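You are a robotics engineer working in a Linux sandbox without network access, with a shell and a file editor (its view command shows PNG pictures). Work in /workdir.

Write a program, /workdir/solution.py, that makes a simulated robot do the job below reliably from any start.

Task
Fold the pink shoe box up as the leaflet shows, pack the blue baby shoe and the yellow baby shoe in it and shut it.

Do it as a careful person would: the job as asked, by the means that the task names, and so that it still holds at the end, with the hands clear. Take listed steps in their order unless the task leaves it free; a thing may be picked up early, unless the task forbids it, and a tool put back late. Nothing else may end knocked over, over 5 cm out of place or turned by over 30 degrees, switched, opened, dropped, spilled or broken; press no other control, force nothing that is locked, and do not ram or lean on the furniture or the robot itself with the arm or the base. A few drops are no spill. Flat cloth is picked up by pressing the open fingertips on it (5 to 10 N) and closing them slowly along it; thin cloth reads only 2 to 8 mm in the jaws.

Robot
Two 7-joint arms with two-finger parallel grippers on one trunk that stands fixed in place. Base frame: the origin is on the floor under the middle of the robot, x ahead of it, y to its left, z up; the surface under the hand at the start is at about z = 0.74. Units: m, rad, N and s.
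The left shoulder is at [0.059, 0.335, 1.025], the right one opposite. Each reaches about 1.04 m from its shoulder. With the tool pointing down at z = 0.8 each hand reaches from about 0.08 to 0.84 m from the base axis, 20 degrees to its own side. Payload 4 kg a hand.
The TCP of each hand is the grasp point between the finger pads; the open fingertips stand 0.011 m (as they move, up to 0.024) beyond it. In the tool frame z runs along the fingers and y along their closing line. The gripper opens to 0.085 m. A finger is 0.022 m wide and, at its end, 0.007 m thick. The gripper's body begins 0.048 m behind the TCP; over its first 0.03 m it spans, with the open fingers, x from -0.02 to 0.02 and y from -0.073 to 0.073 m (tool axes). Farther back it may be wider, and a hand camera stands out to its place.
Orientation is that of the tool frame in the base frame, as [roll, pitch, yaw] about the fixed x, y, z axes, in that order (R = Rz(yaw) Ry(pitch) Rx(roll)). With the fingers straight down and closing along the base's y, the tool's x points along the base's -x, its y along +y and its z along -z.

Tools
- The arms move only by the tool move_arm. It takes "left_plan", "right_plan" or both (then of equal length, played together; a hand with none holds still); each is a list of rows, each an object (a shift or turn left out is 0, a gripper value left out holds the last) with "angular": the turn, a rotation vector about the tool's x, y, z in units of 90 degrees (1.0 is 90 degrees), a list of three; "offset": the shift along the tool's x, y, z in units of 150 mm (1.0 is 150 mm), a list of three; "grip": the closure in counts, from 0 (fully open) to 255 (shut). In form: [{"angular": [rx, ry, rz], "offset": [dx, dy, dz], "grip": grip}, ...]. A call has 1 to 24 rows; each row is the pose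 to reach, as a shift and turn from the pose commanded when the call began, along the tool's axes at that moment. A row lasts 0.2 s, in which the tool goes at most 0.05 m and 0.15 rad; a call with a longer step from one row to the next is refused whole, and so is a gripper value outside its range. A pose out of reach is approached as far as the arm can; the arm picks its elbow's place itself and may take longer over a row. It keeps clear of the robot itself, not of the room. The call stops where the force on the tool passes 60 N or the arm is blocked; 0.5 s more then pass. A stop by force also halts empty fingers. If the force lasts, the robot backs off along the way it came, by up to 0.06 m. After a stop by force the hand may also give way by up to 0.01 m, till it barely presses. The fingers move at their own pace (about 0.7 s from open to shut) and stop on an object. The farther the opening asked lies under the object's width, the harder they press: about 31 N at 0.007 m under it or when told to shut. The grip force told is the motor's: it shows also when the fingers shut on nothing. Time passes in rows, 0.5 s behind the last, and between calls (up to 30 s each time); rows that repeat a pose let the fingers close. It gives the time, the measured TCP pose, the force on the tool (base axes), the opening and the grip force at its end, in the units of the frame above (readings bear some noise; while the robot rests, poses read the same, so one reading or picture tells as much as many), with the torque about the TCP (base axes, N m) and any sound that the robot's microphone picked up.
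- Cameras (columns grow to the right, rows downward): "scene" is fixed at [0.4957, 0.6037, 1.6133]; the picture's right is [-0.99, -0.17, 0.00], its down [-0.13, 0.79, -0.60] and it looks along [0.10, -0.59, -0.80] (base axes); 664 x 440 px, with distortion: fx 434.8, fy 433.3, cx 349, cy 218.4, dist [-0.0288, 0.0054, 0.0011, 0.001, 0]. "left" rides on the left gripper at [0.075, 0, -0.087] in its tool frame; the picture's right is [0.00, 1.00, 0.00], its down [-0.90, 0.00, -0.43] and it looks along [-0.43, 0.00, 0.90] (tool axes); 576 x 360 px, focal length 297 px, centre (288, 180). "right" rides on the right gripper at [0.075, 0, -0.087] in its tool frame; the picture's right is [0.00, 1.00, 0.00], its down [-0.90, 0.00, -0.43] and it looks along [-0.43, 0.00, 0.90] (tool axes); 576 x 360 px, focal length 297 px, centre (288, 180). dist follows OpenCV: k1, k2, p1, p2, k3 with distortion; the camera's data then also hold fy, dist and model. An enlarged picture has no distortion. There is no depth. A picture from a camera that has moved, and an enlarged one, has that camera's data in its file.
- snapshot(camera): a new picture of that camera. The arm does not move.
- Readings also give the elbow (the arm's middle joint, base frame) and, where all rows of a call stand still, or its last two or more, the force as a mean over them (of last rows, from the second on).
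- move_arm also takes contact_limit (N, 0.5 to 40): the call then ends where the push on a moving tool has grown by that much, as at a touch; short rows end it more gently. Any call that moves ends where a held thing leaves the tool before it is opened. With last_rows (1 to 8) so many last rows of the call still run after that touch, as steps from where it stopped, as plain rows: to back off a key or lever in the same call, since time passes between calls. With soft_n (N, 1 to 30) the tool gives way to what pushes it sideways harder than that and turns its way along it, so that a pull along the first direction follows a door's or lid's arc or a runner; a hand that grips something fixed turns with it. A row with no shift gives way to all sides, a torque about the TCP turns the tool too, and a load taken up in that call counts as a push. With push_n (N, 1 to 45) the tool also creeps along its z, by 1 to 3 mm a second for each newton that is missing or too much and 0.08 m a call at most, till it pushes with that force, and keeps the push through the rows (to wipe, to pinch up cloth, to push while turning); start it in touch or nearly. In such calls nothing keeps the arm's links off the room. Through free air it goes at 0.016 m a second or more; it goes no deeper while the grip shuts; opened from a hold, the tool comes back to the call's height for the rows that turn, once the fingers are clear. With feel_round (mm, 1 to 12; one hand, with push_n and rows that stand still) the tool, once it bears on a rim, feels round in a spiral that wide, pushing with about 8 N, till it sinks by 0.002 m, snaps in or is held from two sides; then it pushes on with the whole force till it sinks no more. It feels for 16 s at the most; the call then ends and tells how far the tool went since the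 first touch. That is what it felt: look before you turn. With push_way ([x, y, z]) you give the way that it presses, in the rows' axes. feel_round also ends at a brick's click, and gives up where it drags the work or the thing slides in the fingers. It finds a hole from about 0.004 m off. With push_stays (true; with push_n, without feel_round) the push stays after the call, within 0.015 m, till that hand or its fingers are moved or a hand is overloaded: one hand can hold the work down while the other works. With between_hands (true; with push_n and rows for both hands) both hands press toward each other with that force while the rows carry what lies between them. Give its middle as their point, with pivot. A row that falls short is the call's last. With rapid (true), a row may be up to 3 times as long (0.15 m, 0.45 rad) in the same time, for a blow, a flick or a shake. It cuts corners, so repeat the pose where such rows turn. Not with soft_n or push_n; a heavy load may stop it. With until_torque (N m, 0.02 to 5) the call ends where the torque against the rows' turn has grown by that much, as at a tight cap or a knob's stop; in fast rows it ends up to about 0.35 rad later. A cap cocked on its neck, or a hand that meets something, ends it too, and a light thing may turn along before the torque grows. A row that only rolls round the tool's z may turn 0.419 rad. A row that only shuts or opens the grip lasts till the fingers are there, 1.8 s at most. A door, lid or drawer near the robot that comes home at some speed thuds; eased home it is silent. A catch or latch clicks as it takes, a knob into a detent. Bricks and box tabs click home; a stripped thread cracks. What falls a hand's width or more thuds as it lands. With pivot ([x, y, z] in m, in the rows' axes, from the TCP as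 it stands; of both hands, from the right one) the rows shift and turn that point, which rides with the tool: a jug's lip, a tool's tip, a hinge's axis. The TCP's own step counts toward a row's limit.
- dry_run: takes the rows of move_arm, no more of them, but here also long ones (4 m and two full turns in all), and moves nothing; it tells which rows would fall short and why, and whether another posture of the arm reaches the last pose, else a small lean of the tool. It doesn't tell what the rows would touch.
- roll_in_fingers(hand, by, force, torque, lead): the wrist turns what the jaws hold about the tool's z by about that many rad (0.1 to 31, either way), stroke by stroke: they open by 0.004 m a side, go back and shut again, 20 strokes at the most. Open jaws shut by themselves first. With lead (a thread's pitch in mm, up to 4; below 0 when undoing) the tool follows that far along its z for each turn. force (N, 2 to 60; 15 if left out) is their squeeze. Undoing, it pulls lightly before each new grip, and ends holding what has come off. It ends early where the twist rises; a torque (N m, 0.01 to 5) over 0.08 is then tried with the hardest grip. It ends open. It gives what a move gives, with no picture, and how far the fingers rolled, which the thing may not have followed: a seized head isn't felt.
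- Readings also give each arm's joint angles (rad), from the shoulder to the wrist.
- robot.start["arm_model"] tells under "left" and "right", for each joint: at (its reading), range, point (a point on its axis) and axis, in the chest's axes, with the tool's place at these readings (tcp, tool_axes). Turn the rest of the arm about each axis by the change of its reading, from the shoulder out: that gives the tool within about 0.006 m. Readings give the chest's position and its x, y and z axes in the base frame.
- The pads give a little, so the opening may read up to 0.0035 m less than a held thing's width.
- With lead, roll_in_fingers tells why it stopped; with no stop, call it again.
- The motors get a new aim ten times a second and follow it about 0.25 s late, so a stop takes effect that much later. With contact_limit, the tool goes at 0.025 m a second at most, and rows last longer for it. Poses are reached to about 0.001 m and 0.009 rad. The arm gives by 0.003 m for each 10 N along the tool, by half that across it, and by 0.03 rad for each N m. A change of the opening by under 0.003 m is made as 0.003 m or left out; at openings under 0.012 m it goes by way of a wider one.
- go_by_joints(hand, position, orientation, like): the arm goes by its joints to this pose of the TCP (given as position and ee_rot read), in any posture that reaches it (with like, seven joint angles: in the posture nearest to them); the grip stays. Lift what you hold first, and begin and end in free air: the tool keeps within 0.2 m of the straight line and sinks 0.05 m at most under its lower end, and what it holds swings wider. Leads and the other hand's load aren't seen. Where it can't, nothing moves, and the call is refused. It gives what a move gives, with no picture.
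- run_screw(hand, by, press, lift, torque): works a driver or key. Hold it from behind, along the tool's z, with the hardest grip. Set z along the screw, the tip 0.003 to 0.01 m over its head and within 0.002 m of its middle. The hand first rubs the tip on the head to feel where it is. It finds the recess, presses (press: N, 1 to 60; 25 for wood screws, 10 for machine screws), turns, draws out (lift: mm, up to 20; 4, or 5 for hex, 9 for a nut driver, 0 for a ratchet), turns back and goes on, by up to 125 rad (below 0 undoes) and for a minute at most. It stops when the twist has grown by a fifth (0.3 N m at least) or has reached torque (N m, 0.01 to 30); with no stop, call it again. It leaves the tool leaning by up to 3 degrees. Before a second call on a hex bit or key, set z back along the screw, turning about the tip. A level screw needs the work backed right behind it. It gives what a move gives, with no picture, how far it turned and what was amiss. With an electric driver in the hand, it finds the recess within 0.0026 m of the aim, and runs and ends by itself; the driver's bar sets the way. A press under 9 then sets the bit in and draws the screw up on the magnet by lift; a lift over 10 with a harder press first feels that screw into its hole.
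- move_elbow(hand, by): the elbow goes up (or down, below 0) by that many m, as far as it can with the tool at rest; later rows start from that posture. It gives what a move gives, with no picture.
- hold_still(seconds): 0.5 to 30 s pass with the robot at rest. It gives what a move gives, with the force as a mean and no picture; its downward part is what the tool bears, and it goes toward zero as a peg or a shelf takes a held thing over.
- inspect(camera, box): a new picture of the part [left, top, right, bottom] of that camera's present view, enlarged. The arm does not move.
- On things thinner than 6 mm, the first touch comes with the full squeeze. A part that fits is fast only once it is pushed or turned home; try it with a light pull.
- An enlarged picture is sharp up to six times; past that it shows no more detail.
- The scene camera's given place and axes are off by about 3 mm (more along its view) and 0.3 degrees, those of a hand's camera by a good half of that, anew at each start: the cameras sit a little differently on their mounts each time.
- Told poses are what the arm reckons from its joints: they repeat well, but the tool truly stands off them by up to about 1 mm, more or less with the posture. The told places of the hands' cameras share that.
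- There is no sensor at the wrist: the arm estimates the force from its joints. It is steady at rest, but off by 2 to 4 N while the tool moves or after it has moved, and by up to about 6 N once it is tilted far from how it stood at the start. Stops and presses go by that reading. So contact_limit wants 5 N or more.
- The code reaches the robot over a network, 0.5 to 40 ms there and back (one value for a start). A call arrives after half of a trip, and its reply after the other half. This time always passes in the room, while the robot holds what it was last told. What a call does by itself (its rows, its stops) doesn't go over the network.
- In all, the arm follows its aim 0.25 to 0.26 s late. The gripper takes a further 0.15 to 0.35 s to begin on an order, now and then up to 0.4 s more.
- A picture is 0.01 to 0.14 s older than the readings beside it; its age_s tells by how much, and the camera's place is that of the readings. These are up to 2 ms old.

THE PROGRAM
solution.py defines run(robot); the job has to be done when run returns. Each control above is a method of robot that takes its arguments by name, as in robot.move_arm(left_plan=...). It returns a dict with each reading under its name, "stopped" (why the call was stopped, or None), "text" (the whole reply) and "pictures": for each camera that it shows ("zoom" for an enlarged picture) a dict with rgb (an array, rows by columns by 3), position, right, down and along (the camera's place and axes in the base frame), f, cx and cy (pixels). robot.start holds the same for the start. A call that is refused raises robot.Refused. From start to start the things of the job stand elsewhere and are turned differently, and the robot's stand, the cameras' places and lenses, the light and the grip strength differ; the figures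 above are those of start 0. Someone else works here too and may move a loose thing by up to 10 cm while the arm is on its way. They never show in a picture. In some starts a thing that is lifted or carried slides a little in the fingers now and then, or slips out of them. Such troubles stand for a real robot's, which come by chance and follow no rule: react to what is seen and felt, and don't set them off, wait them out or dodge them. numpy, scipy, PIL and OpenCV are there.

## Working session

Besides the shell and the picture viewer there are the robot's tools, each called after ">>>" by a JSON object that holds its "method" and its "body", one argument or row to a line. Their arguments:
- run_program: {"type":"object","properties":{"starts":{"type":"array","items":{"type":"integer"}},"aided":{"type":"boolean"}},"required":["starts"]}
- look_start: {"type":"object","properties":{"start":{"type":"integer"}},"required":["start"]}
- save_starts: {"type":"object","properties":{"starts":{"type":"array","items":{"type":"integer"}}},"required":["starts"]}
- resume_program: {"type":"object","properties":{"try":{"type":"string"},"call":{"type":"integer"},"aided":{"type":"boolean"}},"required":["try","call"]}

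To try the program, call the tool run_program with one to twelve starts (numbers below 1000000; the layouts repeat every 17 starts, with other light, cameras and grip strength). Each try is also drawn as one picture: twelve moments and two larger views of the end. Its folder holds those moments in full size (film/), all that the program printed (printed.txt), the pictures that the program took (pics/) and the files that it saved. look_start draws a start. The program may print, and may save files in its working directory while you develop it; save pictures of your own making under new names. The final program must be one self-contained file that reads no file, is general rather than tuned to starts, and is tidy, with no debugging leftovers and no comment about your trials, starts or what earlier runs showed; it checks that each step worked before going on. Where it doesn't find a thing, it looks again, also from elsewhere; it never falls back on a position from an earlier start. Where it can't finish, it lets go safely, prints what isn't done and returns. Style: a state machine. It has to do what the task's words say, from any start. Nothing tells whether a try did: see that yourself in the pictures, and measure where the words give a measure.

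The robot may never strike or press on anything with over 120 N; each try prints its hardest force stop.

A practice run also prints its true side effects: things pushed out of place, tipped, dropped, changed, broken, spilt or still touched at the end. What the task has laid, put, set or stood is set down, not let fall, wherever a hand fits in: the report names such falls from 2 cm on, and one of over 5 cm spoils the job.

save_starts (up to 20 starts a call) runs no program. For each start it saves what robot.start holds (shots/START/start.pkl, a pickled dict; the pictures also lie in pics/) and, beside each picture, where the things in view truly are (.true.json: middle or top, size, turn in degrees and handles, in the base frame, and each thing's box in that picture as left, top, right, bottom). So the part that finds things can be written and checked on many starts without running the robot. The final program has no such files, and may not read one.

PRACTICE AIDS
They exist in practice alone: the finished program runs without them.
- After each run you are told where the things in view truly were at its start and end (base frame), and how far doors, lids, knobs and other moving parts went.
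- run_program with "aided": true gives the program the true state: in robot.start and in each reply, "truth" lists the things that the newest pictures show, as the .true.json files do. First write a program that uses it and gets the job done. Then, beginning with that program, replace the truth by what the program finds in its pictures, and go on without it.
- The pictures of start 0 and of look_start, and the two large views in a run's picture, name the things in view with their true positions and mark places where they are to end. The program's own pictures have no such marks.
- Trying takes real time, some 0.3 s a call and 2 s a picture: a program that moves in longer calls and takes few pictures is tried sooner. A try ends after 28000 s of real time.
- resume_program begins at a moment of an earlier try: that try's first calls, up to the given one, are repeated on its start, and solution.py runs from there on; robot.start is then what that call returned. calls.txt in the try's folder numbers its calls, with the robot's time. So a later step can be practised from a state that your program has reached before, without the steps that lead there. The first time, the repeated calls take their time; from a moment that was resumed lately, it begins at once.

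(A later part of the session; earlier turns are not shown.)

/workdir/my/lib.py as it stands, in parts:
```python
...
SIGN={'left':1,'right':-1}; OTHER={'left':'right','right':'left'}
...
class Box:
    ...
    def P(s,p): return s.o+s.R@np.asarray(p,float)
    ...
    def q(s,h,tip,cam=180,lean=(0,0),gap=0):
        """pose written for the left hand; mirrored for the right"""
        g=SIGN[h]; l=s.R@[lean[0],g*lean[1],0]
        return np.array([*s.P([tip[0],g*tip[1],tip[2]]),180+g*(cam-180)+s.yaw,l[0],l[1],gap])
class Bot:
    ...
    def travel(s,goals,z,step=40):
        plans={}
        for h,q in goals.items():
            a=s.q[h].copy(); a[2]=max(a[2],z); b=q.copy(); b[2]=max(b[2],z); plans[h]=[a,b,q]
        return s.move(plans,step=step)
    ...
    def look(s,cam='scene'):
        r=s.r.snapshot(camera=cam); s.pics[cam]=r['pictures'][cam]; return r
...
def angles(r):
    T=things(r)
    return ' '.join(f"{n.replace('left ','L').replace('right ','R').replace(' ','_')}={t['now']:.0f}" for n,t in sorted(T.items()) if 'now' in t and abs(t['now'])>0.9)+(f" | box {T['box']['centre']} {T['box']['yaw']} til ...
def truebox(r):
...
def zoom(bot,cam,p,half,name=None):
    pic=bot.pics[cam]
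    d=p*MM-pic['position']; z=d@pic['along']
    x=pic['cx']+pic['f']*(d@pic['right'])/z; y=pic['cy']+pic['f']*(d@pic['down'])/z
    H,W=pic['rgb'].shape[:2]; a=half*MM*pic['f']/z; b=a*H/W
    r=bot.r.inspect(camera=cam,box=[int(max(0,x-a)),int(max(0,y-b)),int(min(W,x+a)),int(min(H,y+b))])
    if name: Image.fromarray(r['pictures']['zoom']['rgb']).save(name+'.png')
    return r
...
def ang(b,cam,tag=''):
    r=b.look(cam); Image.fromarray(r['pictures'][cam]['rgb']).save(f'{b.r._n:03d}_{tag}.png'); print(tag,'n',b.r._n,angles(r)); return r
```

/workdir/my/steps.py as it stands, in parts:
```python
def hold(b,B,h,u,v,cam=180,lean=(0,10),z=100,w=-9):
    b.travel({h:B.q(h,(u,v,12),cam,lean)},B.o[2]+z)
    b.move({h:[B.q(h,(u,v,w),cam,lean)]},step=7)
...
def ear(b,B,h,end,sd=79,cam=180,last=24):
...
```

```bash
cd /workdir; cat my/steps.py; cat my/e3.py; cat my/mk.sh; cat my/rr.py; cat my/replica.py
```

```text
def hold(b,B,h,u,v,cam=180,lean=(0,10),z=100,w=-9):
    b.travel({h:B.q(h,(u,v,12),cam,lean)},B.o[2]+z)
    b.move({h:[B.q(h,(u,v,w),cam,lean)]},step=7)
def side(b,B,h,u=-25,top=137):
    def edge(v,w,lean):
        return B.q(h,(u,v+10.6*cos(lean),w-10.6*sin(lean)),270,(0,lean))
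    def at(th,r,off,lean): return edge(96.5+r*cos(th)+off*sin(th),1.5+r*sin(th)-off*cos(th),lean)
    b.travel({h:edge(158,10,0)},B.o[2]+100)
    b.move({h:[edge(158,-0.3,0),edge(141,-0.3,0)]},step=5)
    rep(b,B,h,'preload')
    b.move({h:[at(th,44.5,1.5-2*min(1,th/10)+0.3,0) for th in range(5,61,5)]},step=5)
    rep(b,B,h,'lifted')
    b.move({h:[at(55,58,4,0),edge(156,25,12),edge(156,11,25),edge(142,11,25),at(40,44,1.5,35)]},step=12)
    b.move({h:[at(th,44,1.5,35) for th in list(range(50,131,10))+[top]]},step=10)
    b.wait(6); rep(b,B,h,'over')
    b.move({h:[at(th,44,1.5,35) for th in range(120,59,-20)]},step=20)
def ear(b,B,h,end,sd=79,cam=180,last=24):
    # the inner finger of the open hand sweeps the ear round; then the jaws press it toward the side
    up=np.array([0,cos(sd),sin(sd)]); inw=np.array([0,-sin(sd),cos(sd)]); out=np.array([end,0,0.])
    o=np.array([end*70.7,96.5,1.5]); lean=(0,90-sd); gap=62
    # finger section relative to the middle of its pad face: along u, and inward
    pts=np.array([[x*a,c] for a,c in ((10.6,0),(10.6,7.5),(7.5,13)) for x in (-1,1)])
    def pose(p,gap): return B.q(h,o+out*p[0]+inw*(p[1]-gap/2)+up*27,cam,lean,gap)
    def at(ph,r=42,clear=0):
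        d=np.array([cos(ph),sin(ph)]); n=np.array([sin(ph),-cos(ph)])
        k=np.argmax(-pts@n)
        return d*r+n*(1.5+clear)-pts[k]
    b.travel({h:pose(at(1,42,8),gap)},B.o[2]+85)
    b.move({h:[pose(at(ph),gap) for ph in (1,20,40,60,80,100,115)]},step=14)
    p=at(115); print(p)
    b.move({h:[pose((p[0]+(-42-p[0])*k,p[1]+(last-1.5-p[1])*k),(p[1]+(last-1.5-p[1])*k)+1.5+12*(1-k)) for k in np.linspace(0.2,1,5)]},step=8,hold=2)
    b.wait(4); rep(b,B,h,'ear')
    b.move({h:[pose((-42,50),62),pose(at(100,42,3),62),pose(at(85,42,6),62)]},step=14)
def run(robot):
    b=Bot(robot); B=truebox(robot.start); print(B.o,B.yaw)
    for h in ('left','right'):
        o=OTHER[h]
        b.travel({h:B.q(h,(-25,170,100),270),o:B.q(o,(30,35,100),180,(0,10))},840)
        hold(b,B,o,30,35); rep(b,B,o,'hold')
        side(b,B,h); ang(b,h,'side')
    for h in ('right','left'):
        o=OTHER[h]
        for end in (-1,1):
            b.travel({h:B.q(h,(end*110,150,90),180,(0,11),62),o:B.q(o,(-end*105,50,90),180,(0,15))},830)
            hold(b,B,o,-end*105,50,lean=(0,15),z=0,w=-2)
            ear(b,B,h,end); ang(b,h,'ear')
    b.travel({h:B.q(h,(0,200,200),180) for h in SIGN},900)
    r=zoom(b,'scene',B.P([0,0,30]),200,'end'); print(angles(r),robot._n)
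#!/bin/bash
cd /workdir; cat my/lib.py "$@" > solution.py
import sys,os,time; sys.path.insert(0,'/workdir/my')
from replica import Replica
os.makedirs('/tmp/rr',exist_ok=True)
src=''.join(open('/workdir/'+f).read() for f in ['my/lib.py','my/steps.py']+sys.argv[1:2])
os.chdir('/tmp/rr'); G={}; exec(compile(src,'x','exec'),G); G['zoom']=lambda b,*a,**k:b.look()
r=Replica(**G.get('REPLICA',{}))
for k,v in G.get('VIEW',{}).items(): setattr(r,k,v)
t=time.time()
try: G['run'](r)
finally: r.save(); print('real',round(time.time()-t),'sim',round(r.d.time))
"""Offline stand-in for the robot (my own rough model), for checking paths and clearances."""
import numpy as np, mujoco, cv2, pickle, sys
from scipy.spatial.transform import Rotation as Rot
from scipy.spatial import ConvexHull
from PIL import Image
def reach(gap): return 24-56.93+np.sqrt(57.15**2-(gap/2-5)**2)
def mir(P): return [(u,-v) for u,v in P]
def sym(P): return P+mir(P)
EAR=[(70.7,99.3),(130.7,99.3),(130.7,137.5),(111,147.8),(70.7,147.8)]
WING=[(134,91.8),(136,101),(142,110),(152,119),(167,128),(183,137),(242,137),(259,91.8)]
SIDE=[(-70.7,96.5),(70.7,96.5),(70.7,150),(-70.7,150)]
FE=[(-u,v) for u,v in EAR]
PAN=[('box',None,(0,0),None,sym([(-74.1,96.5),(74.1,96.5)]),0),
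('left side','box',(0,96.5),(1,0,0),SIDE,141),('right side','box',(0,-96.5),(-1,0,0),mir(SIDE),141),
('left back ear','left side',(70.7,123),(0,-1,0),EAR,49),('right back ear','right side',(70.7,-123),(0,-1,0),mir(EAR),49),
('left front ear','left side',(-70.7,123),(0,1,0),FE,49),('right front ear','right side',(-70.7,-123),(0,1,0),mir(FE),49),
('front wall','box',(-74.1,0),(0,1,0),sym([(-74.1,97.8),(-127.2,97.8)]),195),
('wall top','front wall',(-127.2,0),(0,1,0),sym([(-127.2,94),(-134.1,94)]),188),
('inner wall','wall top',(-134.1,0),(0,1,0),sym([(-134.1,94),(-184.7,91)]),188),
('back wall','box',(74.1,0),(0,-1,0),sym([(74.1,97.2),(127.1,97.2)]),195),
('lid','back wall',(127.1,0),(0,-1,0),sym([(127.1,92),(265.1,92)]),185),
('left lid wing','lid',(196,91.8),(1,0,0),WING,125),('right lid wing','lid',(196,-91.8),(-1,0,0),mir(WING),125),
('lid flap','lid',(265.1,0),(0,-1,0),sym([(265.1,88),(309.6,82)]),176)]
def S(a): return ' '.join('%.6g'%x for x in np.ravel(a))
def build(o,yaw,shoes):
    assets=[]
    def mesh(n,V): assets.append(f'<mesh name="{n}" vertex="{S(np.array(V)*1e-3)}"/>')
    def body(name,pp):
        n,par,piv,ax,out,L=[p for p in PAN if p[0]==name][0]
        mesh(n,[(u-piv[0],v-piv[1],w) for u,v in out for w in (-1.5,1.5)])
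        j=f'<joint name="{n}" axis="{S(ax)}" stiffness="1" damping="{L*1e-5}" armature="2e-5"/>' if par else '<freejoint/>'
        pos=S(np.array([piv[0]-pp[0],piv[1]-pp[1],0])*1e-3) if par else S(np.array([o[0],o[1],741.5])*1e-3)
        return f'<body name="{n}" pos="{pos}" euler="0 0 {0 if par else yaw}">{j}<geom name="{n}" type="mesh" mesh="{n}" density="170" friction="0.45" rgba="0.9 0.55 0.65 1"/>'+''.join(body(p[0],piv) for p in PAN if p[1]==n)+'</body>'
    box=body('box',(0,0)); hands='';act=''
    for s,t in ((1,'p'),(-1,'m')):
        mesh('pad'+t,[(x*10.6,s*y,z) for x in (-1,1) for y,z in ((0,0),(4.5,0),(7.2,-3),(7.2,-37.5),(0,-37.5))])
        mesh('back'+t,[(x*7.5,s*y,z) for x in (-1,1) for y,z in ((6,-5),(11,-5),(13,-10),(13,-40),(6,-40))])
        mesh('knuck'+t,[(x*13.5,s*y,z) for x in (-1,1) for y,z in ((1,-38),(13,-36),(31,-43),(33,-53),(1,-50))])
    for i,h in enumerate(('left','right')):
        G=lambda n,a,c='0.25 0.25 0.28 1': f'<geom name="{h} {n}" {a} contype="{2<<i}" conaffinity="1" priority="1" friction="0.8" mass="0.01" rgba="{c}"/>'
        B=lambda n,lo,hi: G(n,f'type="box" pos="{S((np.array(lo)+hi)/2e3)}" size="{S((np.array(hi)-lo)/2e3)}"')
        f=''
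        for s,t in ((1,'p'),(-1,'m')):
            f+=f'<body name="{h}f{t}" gravcomp="1"><joint name="{h}y{t}" type="slide" axis="0 {s} 0" armature="0.3" damping="40"/><joint name="{h}z{t}" type="slide" axis="0 0 1" armature="0.3" damping="100"/>'+G('pad'+t,f'type="mesh" mesh="pad{t}"','0.6 0.6 0.65 1')+G('back'+t,f'type="mesh" mesh="back{t}"')+G('knuck'+t,f'type="mesh" mesh="knuck{t}"')+'</body>'
            f+=G('outer'+t,'type="box" size="0.015 0.006 0.03" pos="0 0.01 0" euler="10 0 0"')+G('inner'+t,'type="box" size="0.0195 0.006 0.033" pos="0 0.01 0" euler="10 0 0"')
            act+=f'<position name="{h}y{t}" joint="{h}y{t}" kp="9000" forcerange="-31 31"/><position name="{h}z{t}" joint="{h}z{t}" kp="30000"/>'
        js=''.join(f'<joint name="{h}t{k}" type="slide" axis="{S(np.eye(3)[k])}" armature="1" damping="60"/>' for k in range(3))+''.join(f'<joint name="{h}r{k}" axis="{S(np.eye(3)[k])}" armature="0.02" damping="2"/>' for k in range(3))
        act+=''.join(f'<position name="{h}t{k}" joint="{h}t{k}" kp="{(1300,1300,2300)[k]}"/>' for k in range(3))+''.join(f'<position name="{h}r{k}" joint="{h}r{k}" kp="60"/>' for k in range(3))
        hands+=f'<body name="{h}0" gravcomp="1">{js}<inertial pos="0 0 0" mass="0.1" diaginertia="1e-3 1e-3 1e-3"/><body name="{h}" euler="180 0 0" gravcomp="1">'+B('palm',(-20,-38,-103),(20,38,-48))+G('base','type="cylinder" size="0.04 0.11" pos="0 0 -0.213"','0.85 0.85 0.85 1')+B('pod',(-57,-18,-120),(-30,18,-85))+B('cam',(66,-14,-115),(98,14,-84))+B('module',(30,-45,-167),(80,45,-140))+f+'</body></body>'
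    sh=''.join(f'<body name="shoe{k}" pos="{x/1e3} {y/1e3} 0.7555" euler="0 0 {a}"><freejoint/><geom name="shoe{k}" type="box" size="0.0525 0.022 0.0155" mass="0.03" rgba="{c} 1"/></body>' for k,((x,y,a),c) in enumerate(zip(shoes,('0.3 0.5 0.9','0.9 0.8 0.2'))))
    lf=Rot.from_euler('z',yaw,degrees=True).apply([0.37+0.078,0,0.134])+[o[0]/1e3,o[1]/1e3,0.74]
    xml=f'''<mujoco><option timestep="0.001" integrator="implicitfast" cone="elliptic" impratio="5"><flag midphase="disable" multiccd="enable"/></option>
    <default><geom solref="0.004 1" solimp="0.95 0.99 0.0005"/></default><asset>{''.join(assets)}</asset><worldbody>
    <geom name="table" type="plane" pos="0 0 0.74" size="2 2 0.1" friction="0.5"/>
    <body pos="{S(lf)}" euler="0 0 {yaw}"><geom name="leaflet" type="box" size="0.002 0.21 0.155" euler="0 30 0" rgba="0.9 0.9 0.85 1"/></body>{box}{hands}{sh}</worldbody><actuator>{act}</actuator></mujoco>'''
    return mujoco.MjModel.from_xml_string(xml)
class Replica:
    class Refused(Exception): pass
    def __init__(s,o=(441,15),yaw=0,shoes=(),sets=None,ratio=0.6,My=1.0):
        s.m=m=build(o,yaw,shoes); s.d=d=mujoco.MjData(m); s._n=0; s.o=np.array([o[0],o[1],740])/1e3; s.yaw=yaw; s.ratio=ratio; s.My=My
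        s.names=[p[0] for p in PAN[1:]]; s.L=np.array([p[5] for p in PAN[1:]])*1e-3
        s.j=np.array([m.joint(n).id for n in s.names]); s.a=m.jnt_qposadr[s.j]
        s.rest=np.zeros(len(s.j)); s.mx=np.zeros(len(s.j)); s.latched=False; s.frames=[]; s.nextf=0; s.every=None; s.views=[(200,30)]
        for n,a in (sets or {}).items():
            for k,nn in enumerate(s.names):
                if nn.endswith(n): s.rest[k]=a; s.mx[k]=a/ratio; d.qpos[s.a[k]]=np.radians(a)
        s.cmd={}; s.gap={}; s.gaim={}; s.eul={}; s.seen={}
        for h,y in (('left',0.2),('right',-0.2)):
            s.cmd[h]=(np.array([0.45,y,1.0]),np.diag([-1.,1,-1])); s.gap[h]=s.gaim[h]=85.; s.eul[h]=np.array([0,0,np.pi])
            s.aim(h,*s.cmd[h])
        for i in range(m.nu): d.qpos[m.jnt_qposadr[m.actuator_trnid[i,0]]]=d.ctrl[i]
        s.hg={h:[g for g in range(m.ngeom) if (m.geom(g).name or '').startswith(h+' ') and m.geom_contype[g]>1] for h in s.cmd}
        s.crease(); mujoco.mj_forward(m,d); s.start=s.read(True); s.start['pictures']={'scene':None}
    def aim(s,h,p,R):
        m,d=s.m,s.d
        e=Rot.from_matrix(R@np.diag([1,-1,-1])).as_euler('XYZ'); e[2]=s.eul[h][2]+(e[2]-s.eul[h][2]+np.pi)%(2*np.pi)-np.pi; s.eul[h]=e
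        i=m.actuator(h+'t0').id; d.ctrl[i:i+3]=p; d.ctrl[i+3:i+6]=e
        s.gap[h]+=np.clip(s.gaim[h]-s.gap[h],-1.2,1.2); g=s.gap[h]
        ga=max(0,(d.joint(h+'yp').qpos[0]+d.joint(h+'ym').qpos[0])*1e3) if d.time>0 else g; z=reach(min(ga,85)); k=ga/85
        for sg,t in ((1,'p'),(-1,'m')):
            d.actuator(h+'y'+t).ctrl=g/2e3; d.actuator(h+'z'+t).ctrl=z/1e3
            for n,A,Bv in (('outer',(ga/2+26,z-48),(60+8*np.sin(k*np.pi/2),-62-26*k)),('inner',(ga/2+7,z-44),(13,-78))):
                A=np.array(A);Bv=np.array(Bv); gm=m.geom(f'{h} {n}{t}'); c=(A+Bv)/2e3; gm.pos=[0,sg*c[0],c[1]]
                a=np.arctan2(-sg*(A-Bv)[0],(A-Bv)[1]); gm.quat=[np.cos(a/2),np.sin(a/2),0,0]; gm.size[2]=np.linalg.norm(A-Bv)/2e3+0.004
    def crease(s):
        th=np.degrees(s.d.qpos[s.a]); s.mx=np.maximum(s.mx,np.abs(th))
        e=8.7+(1.04-s.ratio)*np.maximum(0,s.mx-8.7)
        s.rest=np.clip(s.rest,th-e,th+9)
        lim=th-np.maximum(8.7,(1-s.ratio)*s.mx); s.rest+=np.maximum(0,lim-s.rest)*0.01/3
        s.m.jnt_stiffness[s.j]=s.My*s.L/np.radians(e); s.m.qpos_spring[s.a]=np.radians(s.rest)
        k=[s.names.index(n) for n in ('front wall','wall top','inner wall')]
        if not s.latched and abs(th[k].sum()-270)<4 and abs(th[k[0]]-90)<5: s.latched=True; print('   [click]')
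        if s.latched: s.m.jnt_stiffness[s.j[k]]=8; s.m.qpos_spring[s.a[k]]=np.pi/2
    def run(s,T,path=None):
        m,d=s.m,s.d; N=int(round(T/0.01))
        for i in range(N):
            for h in s.cmd:
                if path and h in path:
                    (p0,R0),(p1,R1),w=path[h]; k=(i+1)/N; s.aim(h,p0+(p1-p0)*k,R0@Rot.from_rotvec(w*k).as_matrix())
                elif s.gap[h]!=s.gaim[h] or i==0: s.aim(h,*s.cmd[h])
            s.crease(); mujoco.mj_step(m,d,10)
            if i%5==0: s.watch()
            if s.every and d.time>=s.nextf: s.nextf=d.time+s.every; s.shot()
        dm=min((mujoco.mj_geomDistance(m,d,a,b,0.04,None),a,b) for a in s.hg['left'] for b in s.hg['right'] if np.linalg.norm(d.geom_xpos[a]-d.geom_xpos[b])<m.geom_rbound[a]+m.geom_rbound[b]+0.04) if any(np.linalg.norm(d.geom_xpos[a]-d.geom_xpos[b])<m.geom_rbound[a]+m.geom_rbound[b]+0.04 for a in s.hg['left'] for b in s.hg['right']) else (1,0,0)
        if dm[0]<0.03:
            k='NEAR '+m.geom(dm[1]).name+'/'+m.geom(dm[2]).name; s.seen[k]=min(s.seen.get(k,99),dm[0]*1e3)
    def watch(s):
        m,d=s.m,s.d; f=np.zeros(6); tot={}
        for i in range(d.ncon):
            a,b=d.contact.geom[i]
            if m.geom_contype[a]>1 or m.geom_contype[b]>1:
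                if m.geom_contype[a]<=1: a,b=b,a
                mujoco.mj_contactForce(m,d,i,f); k=m.geom(a).name.replace('left ','L').replace('right ','R')+'>'+m.geom(b).name; tot[k]=tot.get(k,0)+f[0]
        for k,v in tot.items(): s.seen[k]=max(s.seen.get(k,0),v)
    def read(s,truth=False):
        m,d=s.m,s.d; r={'stopped':None,'text':'time:','time':round(d.time,1),'pictures':{}}
        for h in s.cmd:
            r[h+'_position']=d.body(h).xpos.copy(); r[h+'_ee_rot']=Rot.from_matrix(d.body(h).xmat.reshape(3,3)).as_euler('xyz')
            i=m.actuator(h+'t0').id; r[h+'_force']=-d.actuator_force[i:i+3].copy(); r[h+'_grip_width']=max(0,d.joint(h+'yp').qpos[0]+d.joint(h+'ym').qpos[0])
        if truth:
            R=d.body('box').xmat.reshape(3,3)
            r['truth']=[dict(name='pink shoe box',centre=np.round(d.body('box').xpos,3).tolist(),yaw=round(np.degrees(np.arctan2(R[1,0],R[0,0]))-90,1),tilt=round(np.degrees(np.arccos(min(1,R[2,2])))))]
            for n,a in zip(s.names,s.a): r['truth'].append(dict(name='pink shoe box '+n,now=np.degrees(d.qpos[a]),pivot=d.body(n).xpos.copy(),centre=d.geom(n).xpos.copy()))
        return r
    def done(s):
        s._n+=1
        if s.seen and s.verbose: print('     .',s._n,' '.join(f'{k}:{v:.0f}' for k,v in s.seen.items() if s.verbose>1 or 'pad' not in k or 'leaf' in k or 'shoe' in k or v>35)) if (s.verbose>1 or any('pad' not in k or 'leaf' in k or 'shoe' in k or v>35 for k,v in s.seen.items())) else None
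        s.seen={}
    verbose=1
    def move_arm(s,left_plan=None,right_plan=None,**kw):
        plans={h:p for h,p in (('left',left_plan),('right',right_plan)) if p}; base=dict(s.cmd)
        for i in range(len(next(iter(plans.values())))):
            path={}
            for h,p in plans.items():
                p0,R0=base[h]; new=(p0+R0@np.array(p[i]['offset'])*0.15,R0@Rot.from_rotvec(np.array(p[i]['angular'])*np.pi/2).as_matrix())
                w=Rot.from_matrix(s.cmd[h][1].T@new[1]).as_rotvec()
                if np.linalg.norm(new[0]-s.cmd[h][0])>0.05 or np.linalg.norm(w)>0.15: raise s.Refused('step')
                path[h]=(s.cmd[h],new,w); s.cmd[h]=new; s.gaim[h]=85-p[i]['grip']/3 if p[i]['grip']<255 else -7
            s.run(0.2,path)
        s.run(0.5); s.done(); return s.read()
    def hold_still(s,seconds): s.run(seconds); s.done(); return s.read()
    def snapshot(s,camera):
        s._n+=1; r=s.read(True); r['pictures']={camera:{'rgb':np.zeros((4,4,3),'u1')}}; s.shot(); return r
    def shot(s):
        for az,el in s.views: s.frames.append(s.draw(az,el))
    scale=1.25; centre=(30,0,70)
    def draw(s,az,el,W=400,H=300):
        m,d=s.m,s.d; az=np.radians(az+s.yaw); el=np.radians(el)
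        z=np.array([np.cos(az)*np.cos(el),np.sin(az)*np.cos(el),np.sin(el)]); x=np.array([-np.sin(az),np.cos(az),0]); C=np.array([x,-np.cross(z,x),z])
        c0=s.o+Rot.from_euler('z',s.yaw,degrees=True).apply(s.centre)/1e3
        im=np.full((H,W,3),(70,110,90),'u1'); zb=np.full((H,W),-1e9)
        for g in range(1,m.ngeom):
            t=m.geom_type[g]; sz=m.geom_size[g]
            if m.geom(g).name=='leaflet' and np.cos(az-np.radians(s.yaw))>0.3: continue
            if t==7: k=m.geom_dataid[g]; V=m.mesh_vert[m.mesh_vertadr[k]:m.mesh_vertadr[k]+m.mesh_vertnum[k]]
            elif t==6: V=np.array([(a,b,c) for a in (-1,1) for b in (-1,1) for c in (-1,1)])*sz
            else: V=np.array([(sz[0]*np.cos(a),sz[0]*np.sin(a),c*sz[1]) for a in np.arange(10)*0.628 for c in (-1,1)])
            P=((V@d.geom_xmat[g].reshape(3,3).T+d.geom_xpos[g]-c0)@C.T)*1e3*s.scale+[W/2,H/2,0]
            hull=ConvexHull(P)
            for f,eq in zip(hull.simplices,hull.equations):
                if eq[2]<1e-3: continue
                T=P[f]; lo=np.clip(np.floor(T[:,:2].min(0)).astype(int),0,[W,H]); hi=np.clip(np.ceil(T[:,:2].max(0)).astype(int)+1,0,[W,H])
                if (hi<=lo).any(): continue
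                mk=np.zeros((hi[1]-lo[1],hi[0]-lo[0]),'u1'); cv2.fillConvexPoly(mk,np.round((T[:,:2]-lo)*16).astype('i4'),1,8,4)
                yy,xx=np.mgrid[lo[1]:hi[1],lo[0]:hi[0]]; zz=np.clip(-(eq[0]*xx+eq[1]*yy+eq[3])/eq[2],T[:,2].min(),T[:,2].max())
                sl=np.s_[lo[1]:hi[1],lo[0]:hi[0]]; ok=(mk>0)&(zz>zb[sl]); zb[sl][ok]=zz[ok]
                im[sl][ok]=m.geom_rgba[g,:3]*255*np.clip(0.6+0.4*(eq[:3]@[0.5,-0.6,0.62]),0.25,1)
        e=cv2.morphologyEx(np.clip(zb,-1e4,1e4).astype('f4'),cv2.MORPH_GRADIENT,np.ones((2,2)))>8; im[e]=im[e]//3
        cv2.putText(im,f'{s._n} {d.time:.1f}s',(3,13),0,0.45,(255,255,0),1); return im
    def save(s,name='/workdir/my/t.png',cols=4,sel=None):
        F=s.frames if sel is None else s.frames[sel]
        if not F: return
        F=F+[F[0]*0]*(-len(F)%cols); Image.fromarray(np.vstack([np.hstack(F[i:i+cols]) for i in range(0,len(F),cols)])).save(name)
```

View /workdir/start0/pics/000_scene.png

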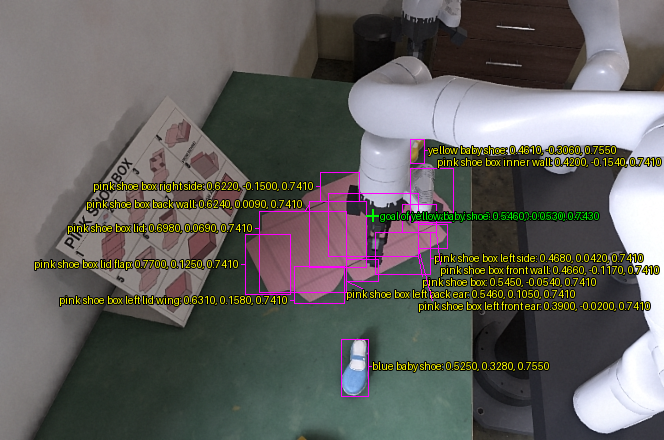

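View /workdir/my/leaf.png

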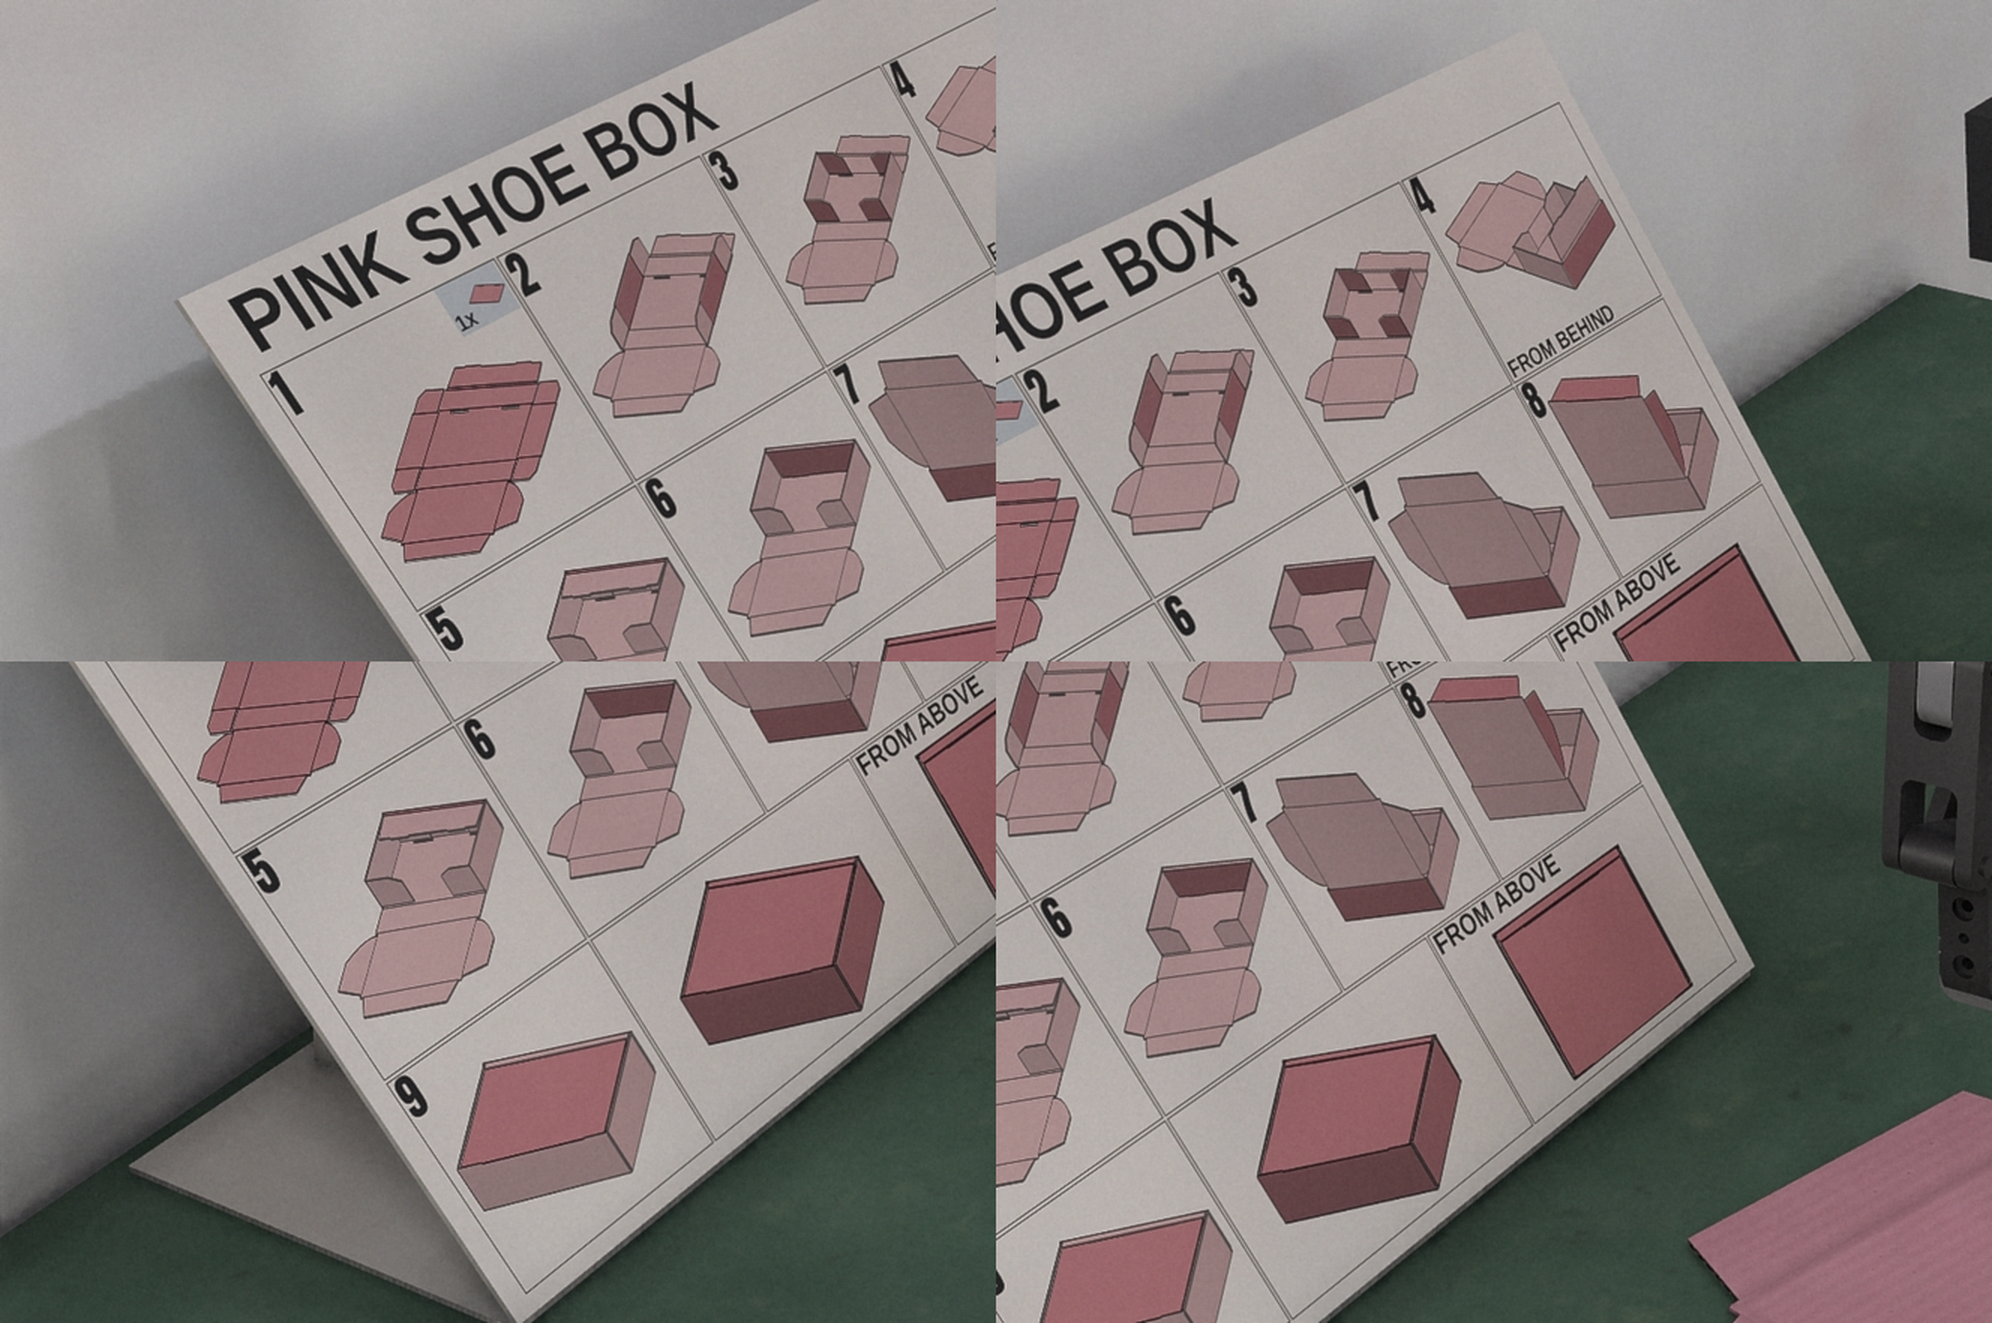

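```bash
cd /workdir; cat my/summ.py; python3 my/summ.py 2>&1 | head -60; cat runs/012_start15/calls.txt | cut -c1-110 | head -90
```

```text
import json,pickle,numpy as np
for i in range(17):
    T={}
    for c in ['scene','left','right']:
        for t in json.load(open(f'shots/{i}/pics/000_{c}.true.json'))['things']: T[t['name']]=t
    s=pickle.load(open(f'shots/{i}/start.pkl','rb'))
    b=T['pink shoe box']
    ax=T['pink shoe box back wall']['axis']
    print(i,b['centre'],b['size'],b['yaw'],'in',T['pink shoe box inside']['size'],'ax',ax,[ (n[:6],T[n]['centre'],T[n]['yaw'],T[n]['size']) for n in T if 'baby' in n],[n for n in T if 'baby' not in n and 'pink' not in n], len(T))
    print('    ',s['left_position'],s['right_position'],s['chest position'],s['pictures']['scene']['position'])
0 [0.545, -0.054, 0.741] [0.193, 0.148, 0.003] -51.0 in [0.166, 0.111] ax [0.62, -0.78, 0.0] [('blue b', [0.525, 0.328, 0.755], 90.0, [0.105, 0.048, 0.031]), ('yellow', [0.461, -0.306, 0.755], 69.0, [0.105, 0.048, 0.031])] [] 16
     [0.5146, 0.1749, 0.9768] [0.491, -0.2333, 1.0415] [-0.0, -0.0, 1.0246] [0.4957 0.6037 1.6133]
1 [0.518, 0.039, 0.741] [0.193, 0.148, 0.003] -114.0 in [0.166, 0.111] ax [-0.41, -0.91, 0.0] [('blue b', [0.496, 0.306, 0.755], 29.0, [0.105, 0.048, 0.031]), ('yellow', [0.509, -0.271, 0.755], 53.0, [0.105, 0.048, 0.031])] [] 16
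     [0.4277, 0.1698, 1.0667] [0.5189, -0.1618, 0.9895] [0.0, -0.0002, 1.0247] [0.0542 1.0213 2.1191]
2 [0.393, -0.05, 0.741] [0.193, 0.148, 0.003] -82.0 in [0.166, 0.111] ax [0.15, -0.99, 0.0] [('blue b', [0.386, 0.227, 0.755], 92.0, [0.105, 0.048, 0.031]), ('yellow', [0.396, -0.303, 0.755], 90.0, [0.105, 0.048, 0.031])] ['duster'] 16
     [0.514, 0.1768, 0.9849] [0.488, -0.2399, 1.0571] [-0.0003, -0.0002, 1.0248] [0.1955 0.9618 1.5942]
3 [0.53, -0.022, 0.741] [0.193, 0.148, 0.003] -125.0 in [0.166, 0.111] ax [-0.58, -0.82, 0.0] [('blue b', [0.479, 0.315, 0.755], -103.0, [0.105, 0.048, 0.031]), ('yellow', [0.479, -0.325, 0.755], 159.0, [0.105, 0.048, 0.031])] [] 16
     [0.4897, 0.2357, 1.0651] [0.4775, -0.2597, 1.0329] [-0.0001, -0.0, 1.0249] [0.3361 0.6774 1.5129]
4 [0.392, 0.0, 0.741] [0.193, 0.148, 0.003] -102.0 in [0.166, 0.111] ax [-0.21, -0.98, 0.0] [('blue b', [0.35, 0.251, 0.755], -110.0, [0.105, 0.048, 0.031]), ('yellow', [0.431, -0.234, 0.755], 122.0, [0.105, 0.048, 0.031])] [] 16
     [0.5153, 0.1718, 1.0317] [0.4867, -0.2427, 1.0478] [0.0001, -0.0, 1.0247] [0.2779 0.6407 1.5199]
5 [0.457, 0.133, 0.741] [0.193, 0.148, 0.003] -97.0 in [0.166, 0.111] ax [-0.13, -0.99, 0.0] [('blue b', [0.501, 0.353, 0.755], -149.0, [0.105, 0.048, 0.031]), ('yellow', [0.499, -0.262, 0.755], -58.0, [0.105, 0.048, 0.031])] ['duster'] 16
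     [0.4945, 0.337, 1.0276] [0.374, -0.0414, 1.0738] [0.0, -0.0001, 1.0249] [0.4373 1.135  1.5789]
6 [0.378, -0.061, 0.741] [0.193, 0.148, 0.003] -107.0 in [0.166, 0.111] ax [-0.29, -0.96, 0.0] [('blue b', [0.371, 0.266, 0.755], -139.0, [0.105, 0.048, 0.031]), ('yellow', [0.407, -0.352, 0.755], -42.0, [0.105, 0.048, 0.031])] [] 16
     [0.4527, 0.0801, 1.0387] [0.4647, -0.2813, 1.0599] [0.0, -0.0001, 1.0249] [0.1527 0.6733 1.4025]
7 [0.392, 0.076, 0.741] [0.193, 0.148, 0.003] -107.0 in [0.166, 0.111] ax [-0.29, -0.96, 0.0] [('blue b', [0.411, 0.32, 0.755], -156.0, [0.105, 0.048, 0.031]), ('yellow', [0.484, -0.183, 0.755], -146.0, [0.105, 0.048, 0.031])] [] 16
     [0.4739, 0.2665, 1.0299] [0.4446, -0.1176, 1.0644] [0.0, 0.0001, 1.0245] [ 0.3353 -0.6231  1.3842]
8 [0.397, -0.03, 0.741] [0.193, 0.148, 0.003] -109.0 in [0.166, 0.111] ax [-0.33, -0.94, 0.0] [('blue b', [0.396, 0.256, 0.755], 73.0, [0.105, 0.048, 0.031]), ('yellow', [0.401, -0.305, 0.755], 74.0, [0.105, 0.048, 0.031])] ['leaflet'] 16
     [0.5203, 0.1569, 1.0289] [0.4784, -0.2581, 1.0538] [0.0001, -0.0001, 1.0247] [ 0.2109 -0.7697  1.3706]
9 [0.533, -0.041, 0.741] [0.193, 0.148, 0.003] -126.0 in [0.166, 0.111] ax [-0.59, -0.81, 0.0] [('blue b', [0.44, 0.238, 0.755], 173.0, [0.105, 0.048, 0.031]), ('yellow', [0.404, -0.268, 0.755], -59.0, [0.105, 0.048, 0.031])] ['duster'] 16
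     [0.4994, 0.2141, 1.0025] [0.4644, -0.2829, 1.038] [0.0, 0.0, 1.0249] [0.2667 0.9373 1.6968]
10 [0.374, -0.026, 0.741] [0.193, 0.148, 0.003] -58.0 in [0.166, 0.111] ax [0.53, -0.85, 0.0] [('blue b', [0.356, 0.257, 0.755], -124.0, [0.105, 0.048, 0.031]), ('yellow', [0.362, -0.313, 0.755], -143.0, [0.105, 0.048, 0.031])] [] 16
     [0.4358, 0.1475, 1.0676] [0.4671, -0.2771, 1.015] [0.0002, -0.0, 1.0249] [0.3712 0.7137 1.4773]
11 [0.499, -0.011, 0.741] [0.193, 0.148, 0.003] -117.0 in [0.166, 0.111] ax [-0.46, -0.89, 0.0] [('blue b', [0.519, 0.291, 0.755], 117.0, [0.105, 0.048, 0.031]), ('yellow', [0.493, -0.294, 0.755], -120.0, [0.105, 0.048, 0.031])] [] 16
     [0.5003, 0.2119, 1.0565] [0.511, -0.1864, 0.9899] [-0.0001, 0.0, 1.0249] [0.3594 0.7453 1.3716]
12 [0.545, 0.053, 0.741] [0.193, 0.148, 0.003] -94.0 in [0.166, 0.111] ax [-0.07, -1.0, 0.0] [('blue b', [0.452, 0.314, 0.755], -102.0, [0.105, 0.048, 0.031]), ('yellow', [0.454, -0.322, 0.755], -84.0, [0.105, 0.048, 0.031])] [] 16
     [0.4981, 0.2178, 1.062] [0.5102, -0.1872, 0.9866] [0.0002, -0.0, 1.0248] [0.1701 0.707  1.3864]
13 [0.525, -0.114, 0.741] [0.193, 0.148, 0.003] -60.0 in [0.166, 0.111] ax [0.5, -0.87, 0.0] [('blue b', [0.492, 0.157, 0.755], -1.0, [0.105, 0.048, 0.031]), ('yellow', [0.475, -0.378, 0.755], 35.0, [0.105, 0.048, 0.031])] [] 16
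     [0.3748, 0.0322, 1.04] [0.4752, -0.409, 1.0163] [0.0, 0.0, 1.0249] [0.071  0.742  1.6509]
14 [0.41, 0.033, 0.741] [0.193, 0.148, 0.003] -63.0 in [0.166, 0.111] ax [0.46, -0.89, 0.0] [('blue b', [0.384, 0.413, 0.755], -122.0, [0.105, 0.048, 0.031]), ('yellow', [0.402, -0.229, 0.755], 110.0, [0.105, 0.048, 0.031])] [] 16
     [0.4597, 0.2901, 1.0202] [0.5165, -0.1683, 1.0155] [-0.0001, -0.0001, 1.0248] [ 0.4298 -0.644   1.4768]
15 [0.441, 0.015, 0.741] [0.193, 0.148, 0.003] -98.0 in [0.166, 0.111] ax [-0.14, -0.99, 0.0] [('blue b', [0.403, 0.27, 0.755], -162.0, [0.105, 0.048, 0.031]), ('yellow', [0.401, -0.229, 0.755], 150.0, [0.105, 0.048, 0.031])] ['duster'] 16
     [0.5392, 0.2822, 0.9803] [0.4903, -0.2335, 1.0235] [0.0002, -0.0001, 1.0249] [ 0.3697 -0.7527  1.3498]
16 [0.472, -0.105, 0.741] [0.193, 0.148, 0.003] -99.0 in [0.166, 0.111] ax [-0.15, -0.99, 0.0] [('blue b', [0.488, 0.204, 0.755], -56.0, [0.105, 0.048, 0.031]), ('yellow', [0.434, -0.357, 0.755], 86.0, [0.105, 0.048, 0.031])] [] 16
     [0.5382, 0.0747, 1.0516] [0.4306, -0.3324, 1.0667] [-0.0, 0.0001, 1.0247] [0.1904 0.9292 1.577 ]
1 3.5 s move_arm
2 5.0 s move_arm
3 6.2 s move_arm
4 7.9 s move_arm
5 10.0 s move_arm
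6 12.9 s move_arm
7 15.2 s move_arm
8 18.4 s move_arm
9 23.9 s hold_still
10 25.3 s move_arm
11 25.3 s snapshot
12 29.5 s move_arm
13 31.2 s move_arm
14 32.3 s move_arm
15 33.9 s move_arm
16 36.0 s move_arm
17 39.0 s move_arm
18 41.2 s move_arm
19 44.3 s move_arm
20 49.9 s hold_still
21 51.2 s move_arm
22 51.3 s snapshot
23 53.4 s move_arm
24 55.0 s move_arm
25 56.2 s move_arm
26 57.5 s move_arm
27 60.5 s move_arm
28 65.0 s hold_still
29 66.3 s move_arm
30 66.4 s snapshot
31 69.1 s move_arm
32 70.8 s move_arm
33 71.9 s move_arm
34 73.2 s move_arm
35 76.2 s move_arm
36 80.7 s hold_still
37 82.1 s move_arm
38 82.1 s snapshot
39 86.2 s move_arm
40 87.8 s move_arm
41 88.9 s move_arm
42 90.2 s move_arm
43 93.2 s move_arm
44 97.7 s hold_still
45 99.1 s move_arm
46 99.1 s snapshot
47 101.8 s move_arm
48 103.5 s move_arm
49 104.7 s move_arm
50 106.0 s move_arm
51 109.0 s move_arm
52 113.5 s hold_still
53 114.8 s move_arm
54 114.9 s snapshot
55 119.3 s move_arm
56 119.4 s inspect
```

```bash
cd /workdir; cat > my/e4.py <<'E'
REPLICA=dict(o=(441,15),yaw=-8,sets={'side':78})
VIEW=dict(views=[(200,35)],centre=(0,0,50))
def run(robot):
    b=Bot(robot); r=b.look('scene'); B=truebox(r); print(B.o,B.yaw,angles(r))
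    for h in ('right','left'):
        o=OTHER[h]
        for end in (-1,1):
            b.travel({h:B.q(h,(end*110,120,90),180,(0,11),62),o:B.q(o,(-end*35,35,90),180,(0,10))},830)
            hold(b,B,o,-end*35,35,z=0,w=-5)
            ear(b,B,h,end); ang(b,h,'ear')
    b.travel({h:B.q(h,(0,200,200),180) for h in SIGN},900)
    r=zoom(b,'scene',B.P([0,0,30]),200,'end'); print(angles(r),robot._n)
E
python3 my/rr.py my/e4.py; my/mk.sh my/steps.py my/e4.py
```

```text
[441.  15. 740.] -8.0 Lside=78 Rside=78 | box [0.441, 0.015, 0.742] -98.0 tilt 0
     . 6 Rbackp>right front ear:6
[-5.8 38.7]
     . 7 Rbackp>right side:8
     . 8 Rbackp>right side:2
ear r tip [-28.7 -92.7  30.6] cmd [-28.7 -91.3  30. ] F [-0.1 -1.8  1.3] w 23.8 n 8 t 14.8
     . 9 Rbackp>right side:5 Rbackp>right front ear:4
ear n 10 Lside=78 Rside=125 | box [0.44, 0.021, 0.741] -100.6 tilt 0
     . 11 Rbackp>right front ear:2
     . 15 Rbackp>right back ear:2
[-5.8 38.7]
     . 16 Rbackp>right back ear:1 Rbackp>right side:0
ear r tip [ 28.7 -91.3  30. ] cmd [ 28.7 -91.3  30. ] F [ 0. -0. -0.] w 24.0 n 17 t 31.7
     . 18 Rbackp>right side:2 Rbackp>right back ear:2
ear n 19 Lside=78 Rback_ear=5 Rside=94 | box [0.463, 0.067, 0.741] -110.4 tilt 0
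     . 20 Rbackp>right back ear:1
     . 21 Rbackm>right side:51
[-5.8 38.7]
ear l tip [-28.7  91.3  30. ] cmd [-28.7  91.3  30. ] F [-0.  0. -0.] w 24.0 n 26 t 48.0
ear n 28 Lside=78 | box [0.467, 0.108, 0.741] -104.6 tilt 0
     . 32 Lbackp>left back ear:45
     . 33 Lbackp>left back ear:0
[-5.8 38.7]
ear l tip [28.7 91.3 30. ] cmd [28.7 91.3 30. ] F [ 0. -0. -0.] w 24.0 n 35 t 64.9
ear n 37 Lside=33 | box [0.467, 0.106, 0.741] -105.1 tilt 0
Lside=33 Rside=8 | box [0.467, 0.106, 0.741] -105.1 tilt 0 39
real 9 sim 69
```

```bash
cd /workdir; cat > my/e5.py <<'E'
REPLICA=dict(o=(441,15),yaw=-8,sets={'side':78})
VIEW=dict(views=[(150,35)],centre=(-40,-60,40),verbose=2,scale=2)
def run(robot):
    b=Bot(robot); r=b.look('scene'); B=truebox(r); print(B.o,B.yaw,angles(r))
    h='right';o='left';end=-1
    b.travel({h:B.q(h,(end*110,120,90),180,(0,11),62),o:B.q(o,(-end*35,35,90),180,(0,10))},830)
    hold(b,B,o,-end*35,35,z=0,w=-5); robot.every=1.0
    ear(b,B,h,end); ang(b,h,'ear')
E
python3 my/rr.py my/e5.py
```

```text
[441.  15. 740.] -8.0 Lside=78 Rside=78 | box [0.441, 0.015, 0.742] -98.0 tilt 0
     . 4 Lpadm>box:14 Lpadp>box:4
     . 5 Lpadp>box:4 Lpadm>box:14
     . 6 Lpadp>box:6 Lpadm>box:15 Rbackp>right front ear:6 Rpadp>right front ear:9 Rpadp>right side:5
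[-5.8 38.7]
     . 7 Lpadp>box:4 Lpadm>box:14 Rpadp>right side:5 Rpadp>right front ear:4 Rbackp>right side:8
     . 8 Lpadp>box:4 Lpadm>box:14 Rbackp>right side:2
ear r tip [-28.7 -92.7  30.6] cmd [-28.7 -91.3  30. ] F [-0.1 -1.8  1.3] w 23.8 n 8 t 14.8
     . 9 Lpadp>box:5 Lpadm>box:15 Rbackp>right side:5 Rpadp>right side:9 Rpadp>right front ear:1 Rbackp>right front ear:4
ear n 10 Lside=78 Rside=125 | box [0.44, 0.021, 0.741] -100.6 tilt 0
real 3 sim 17
```

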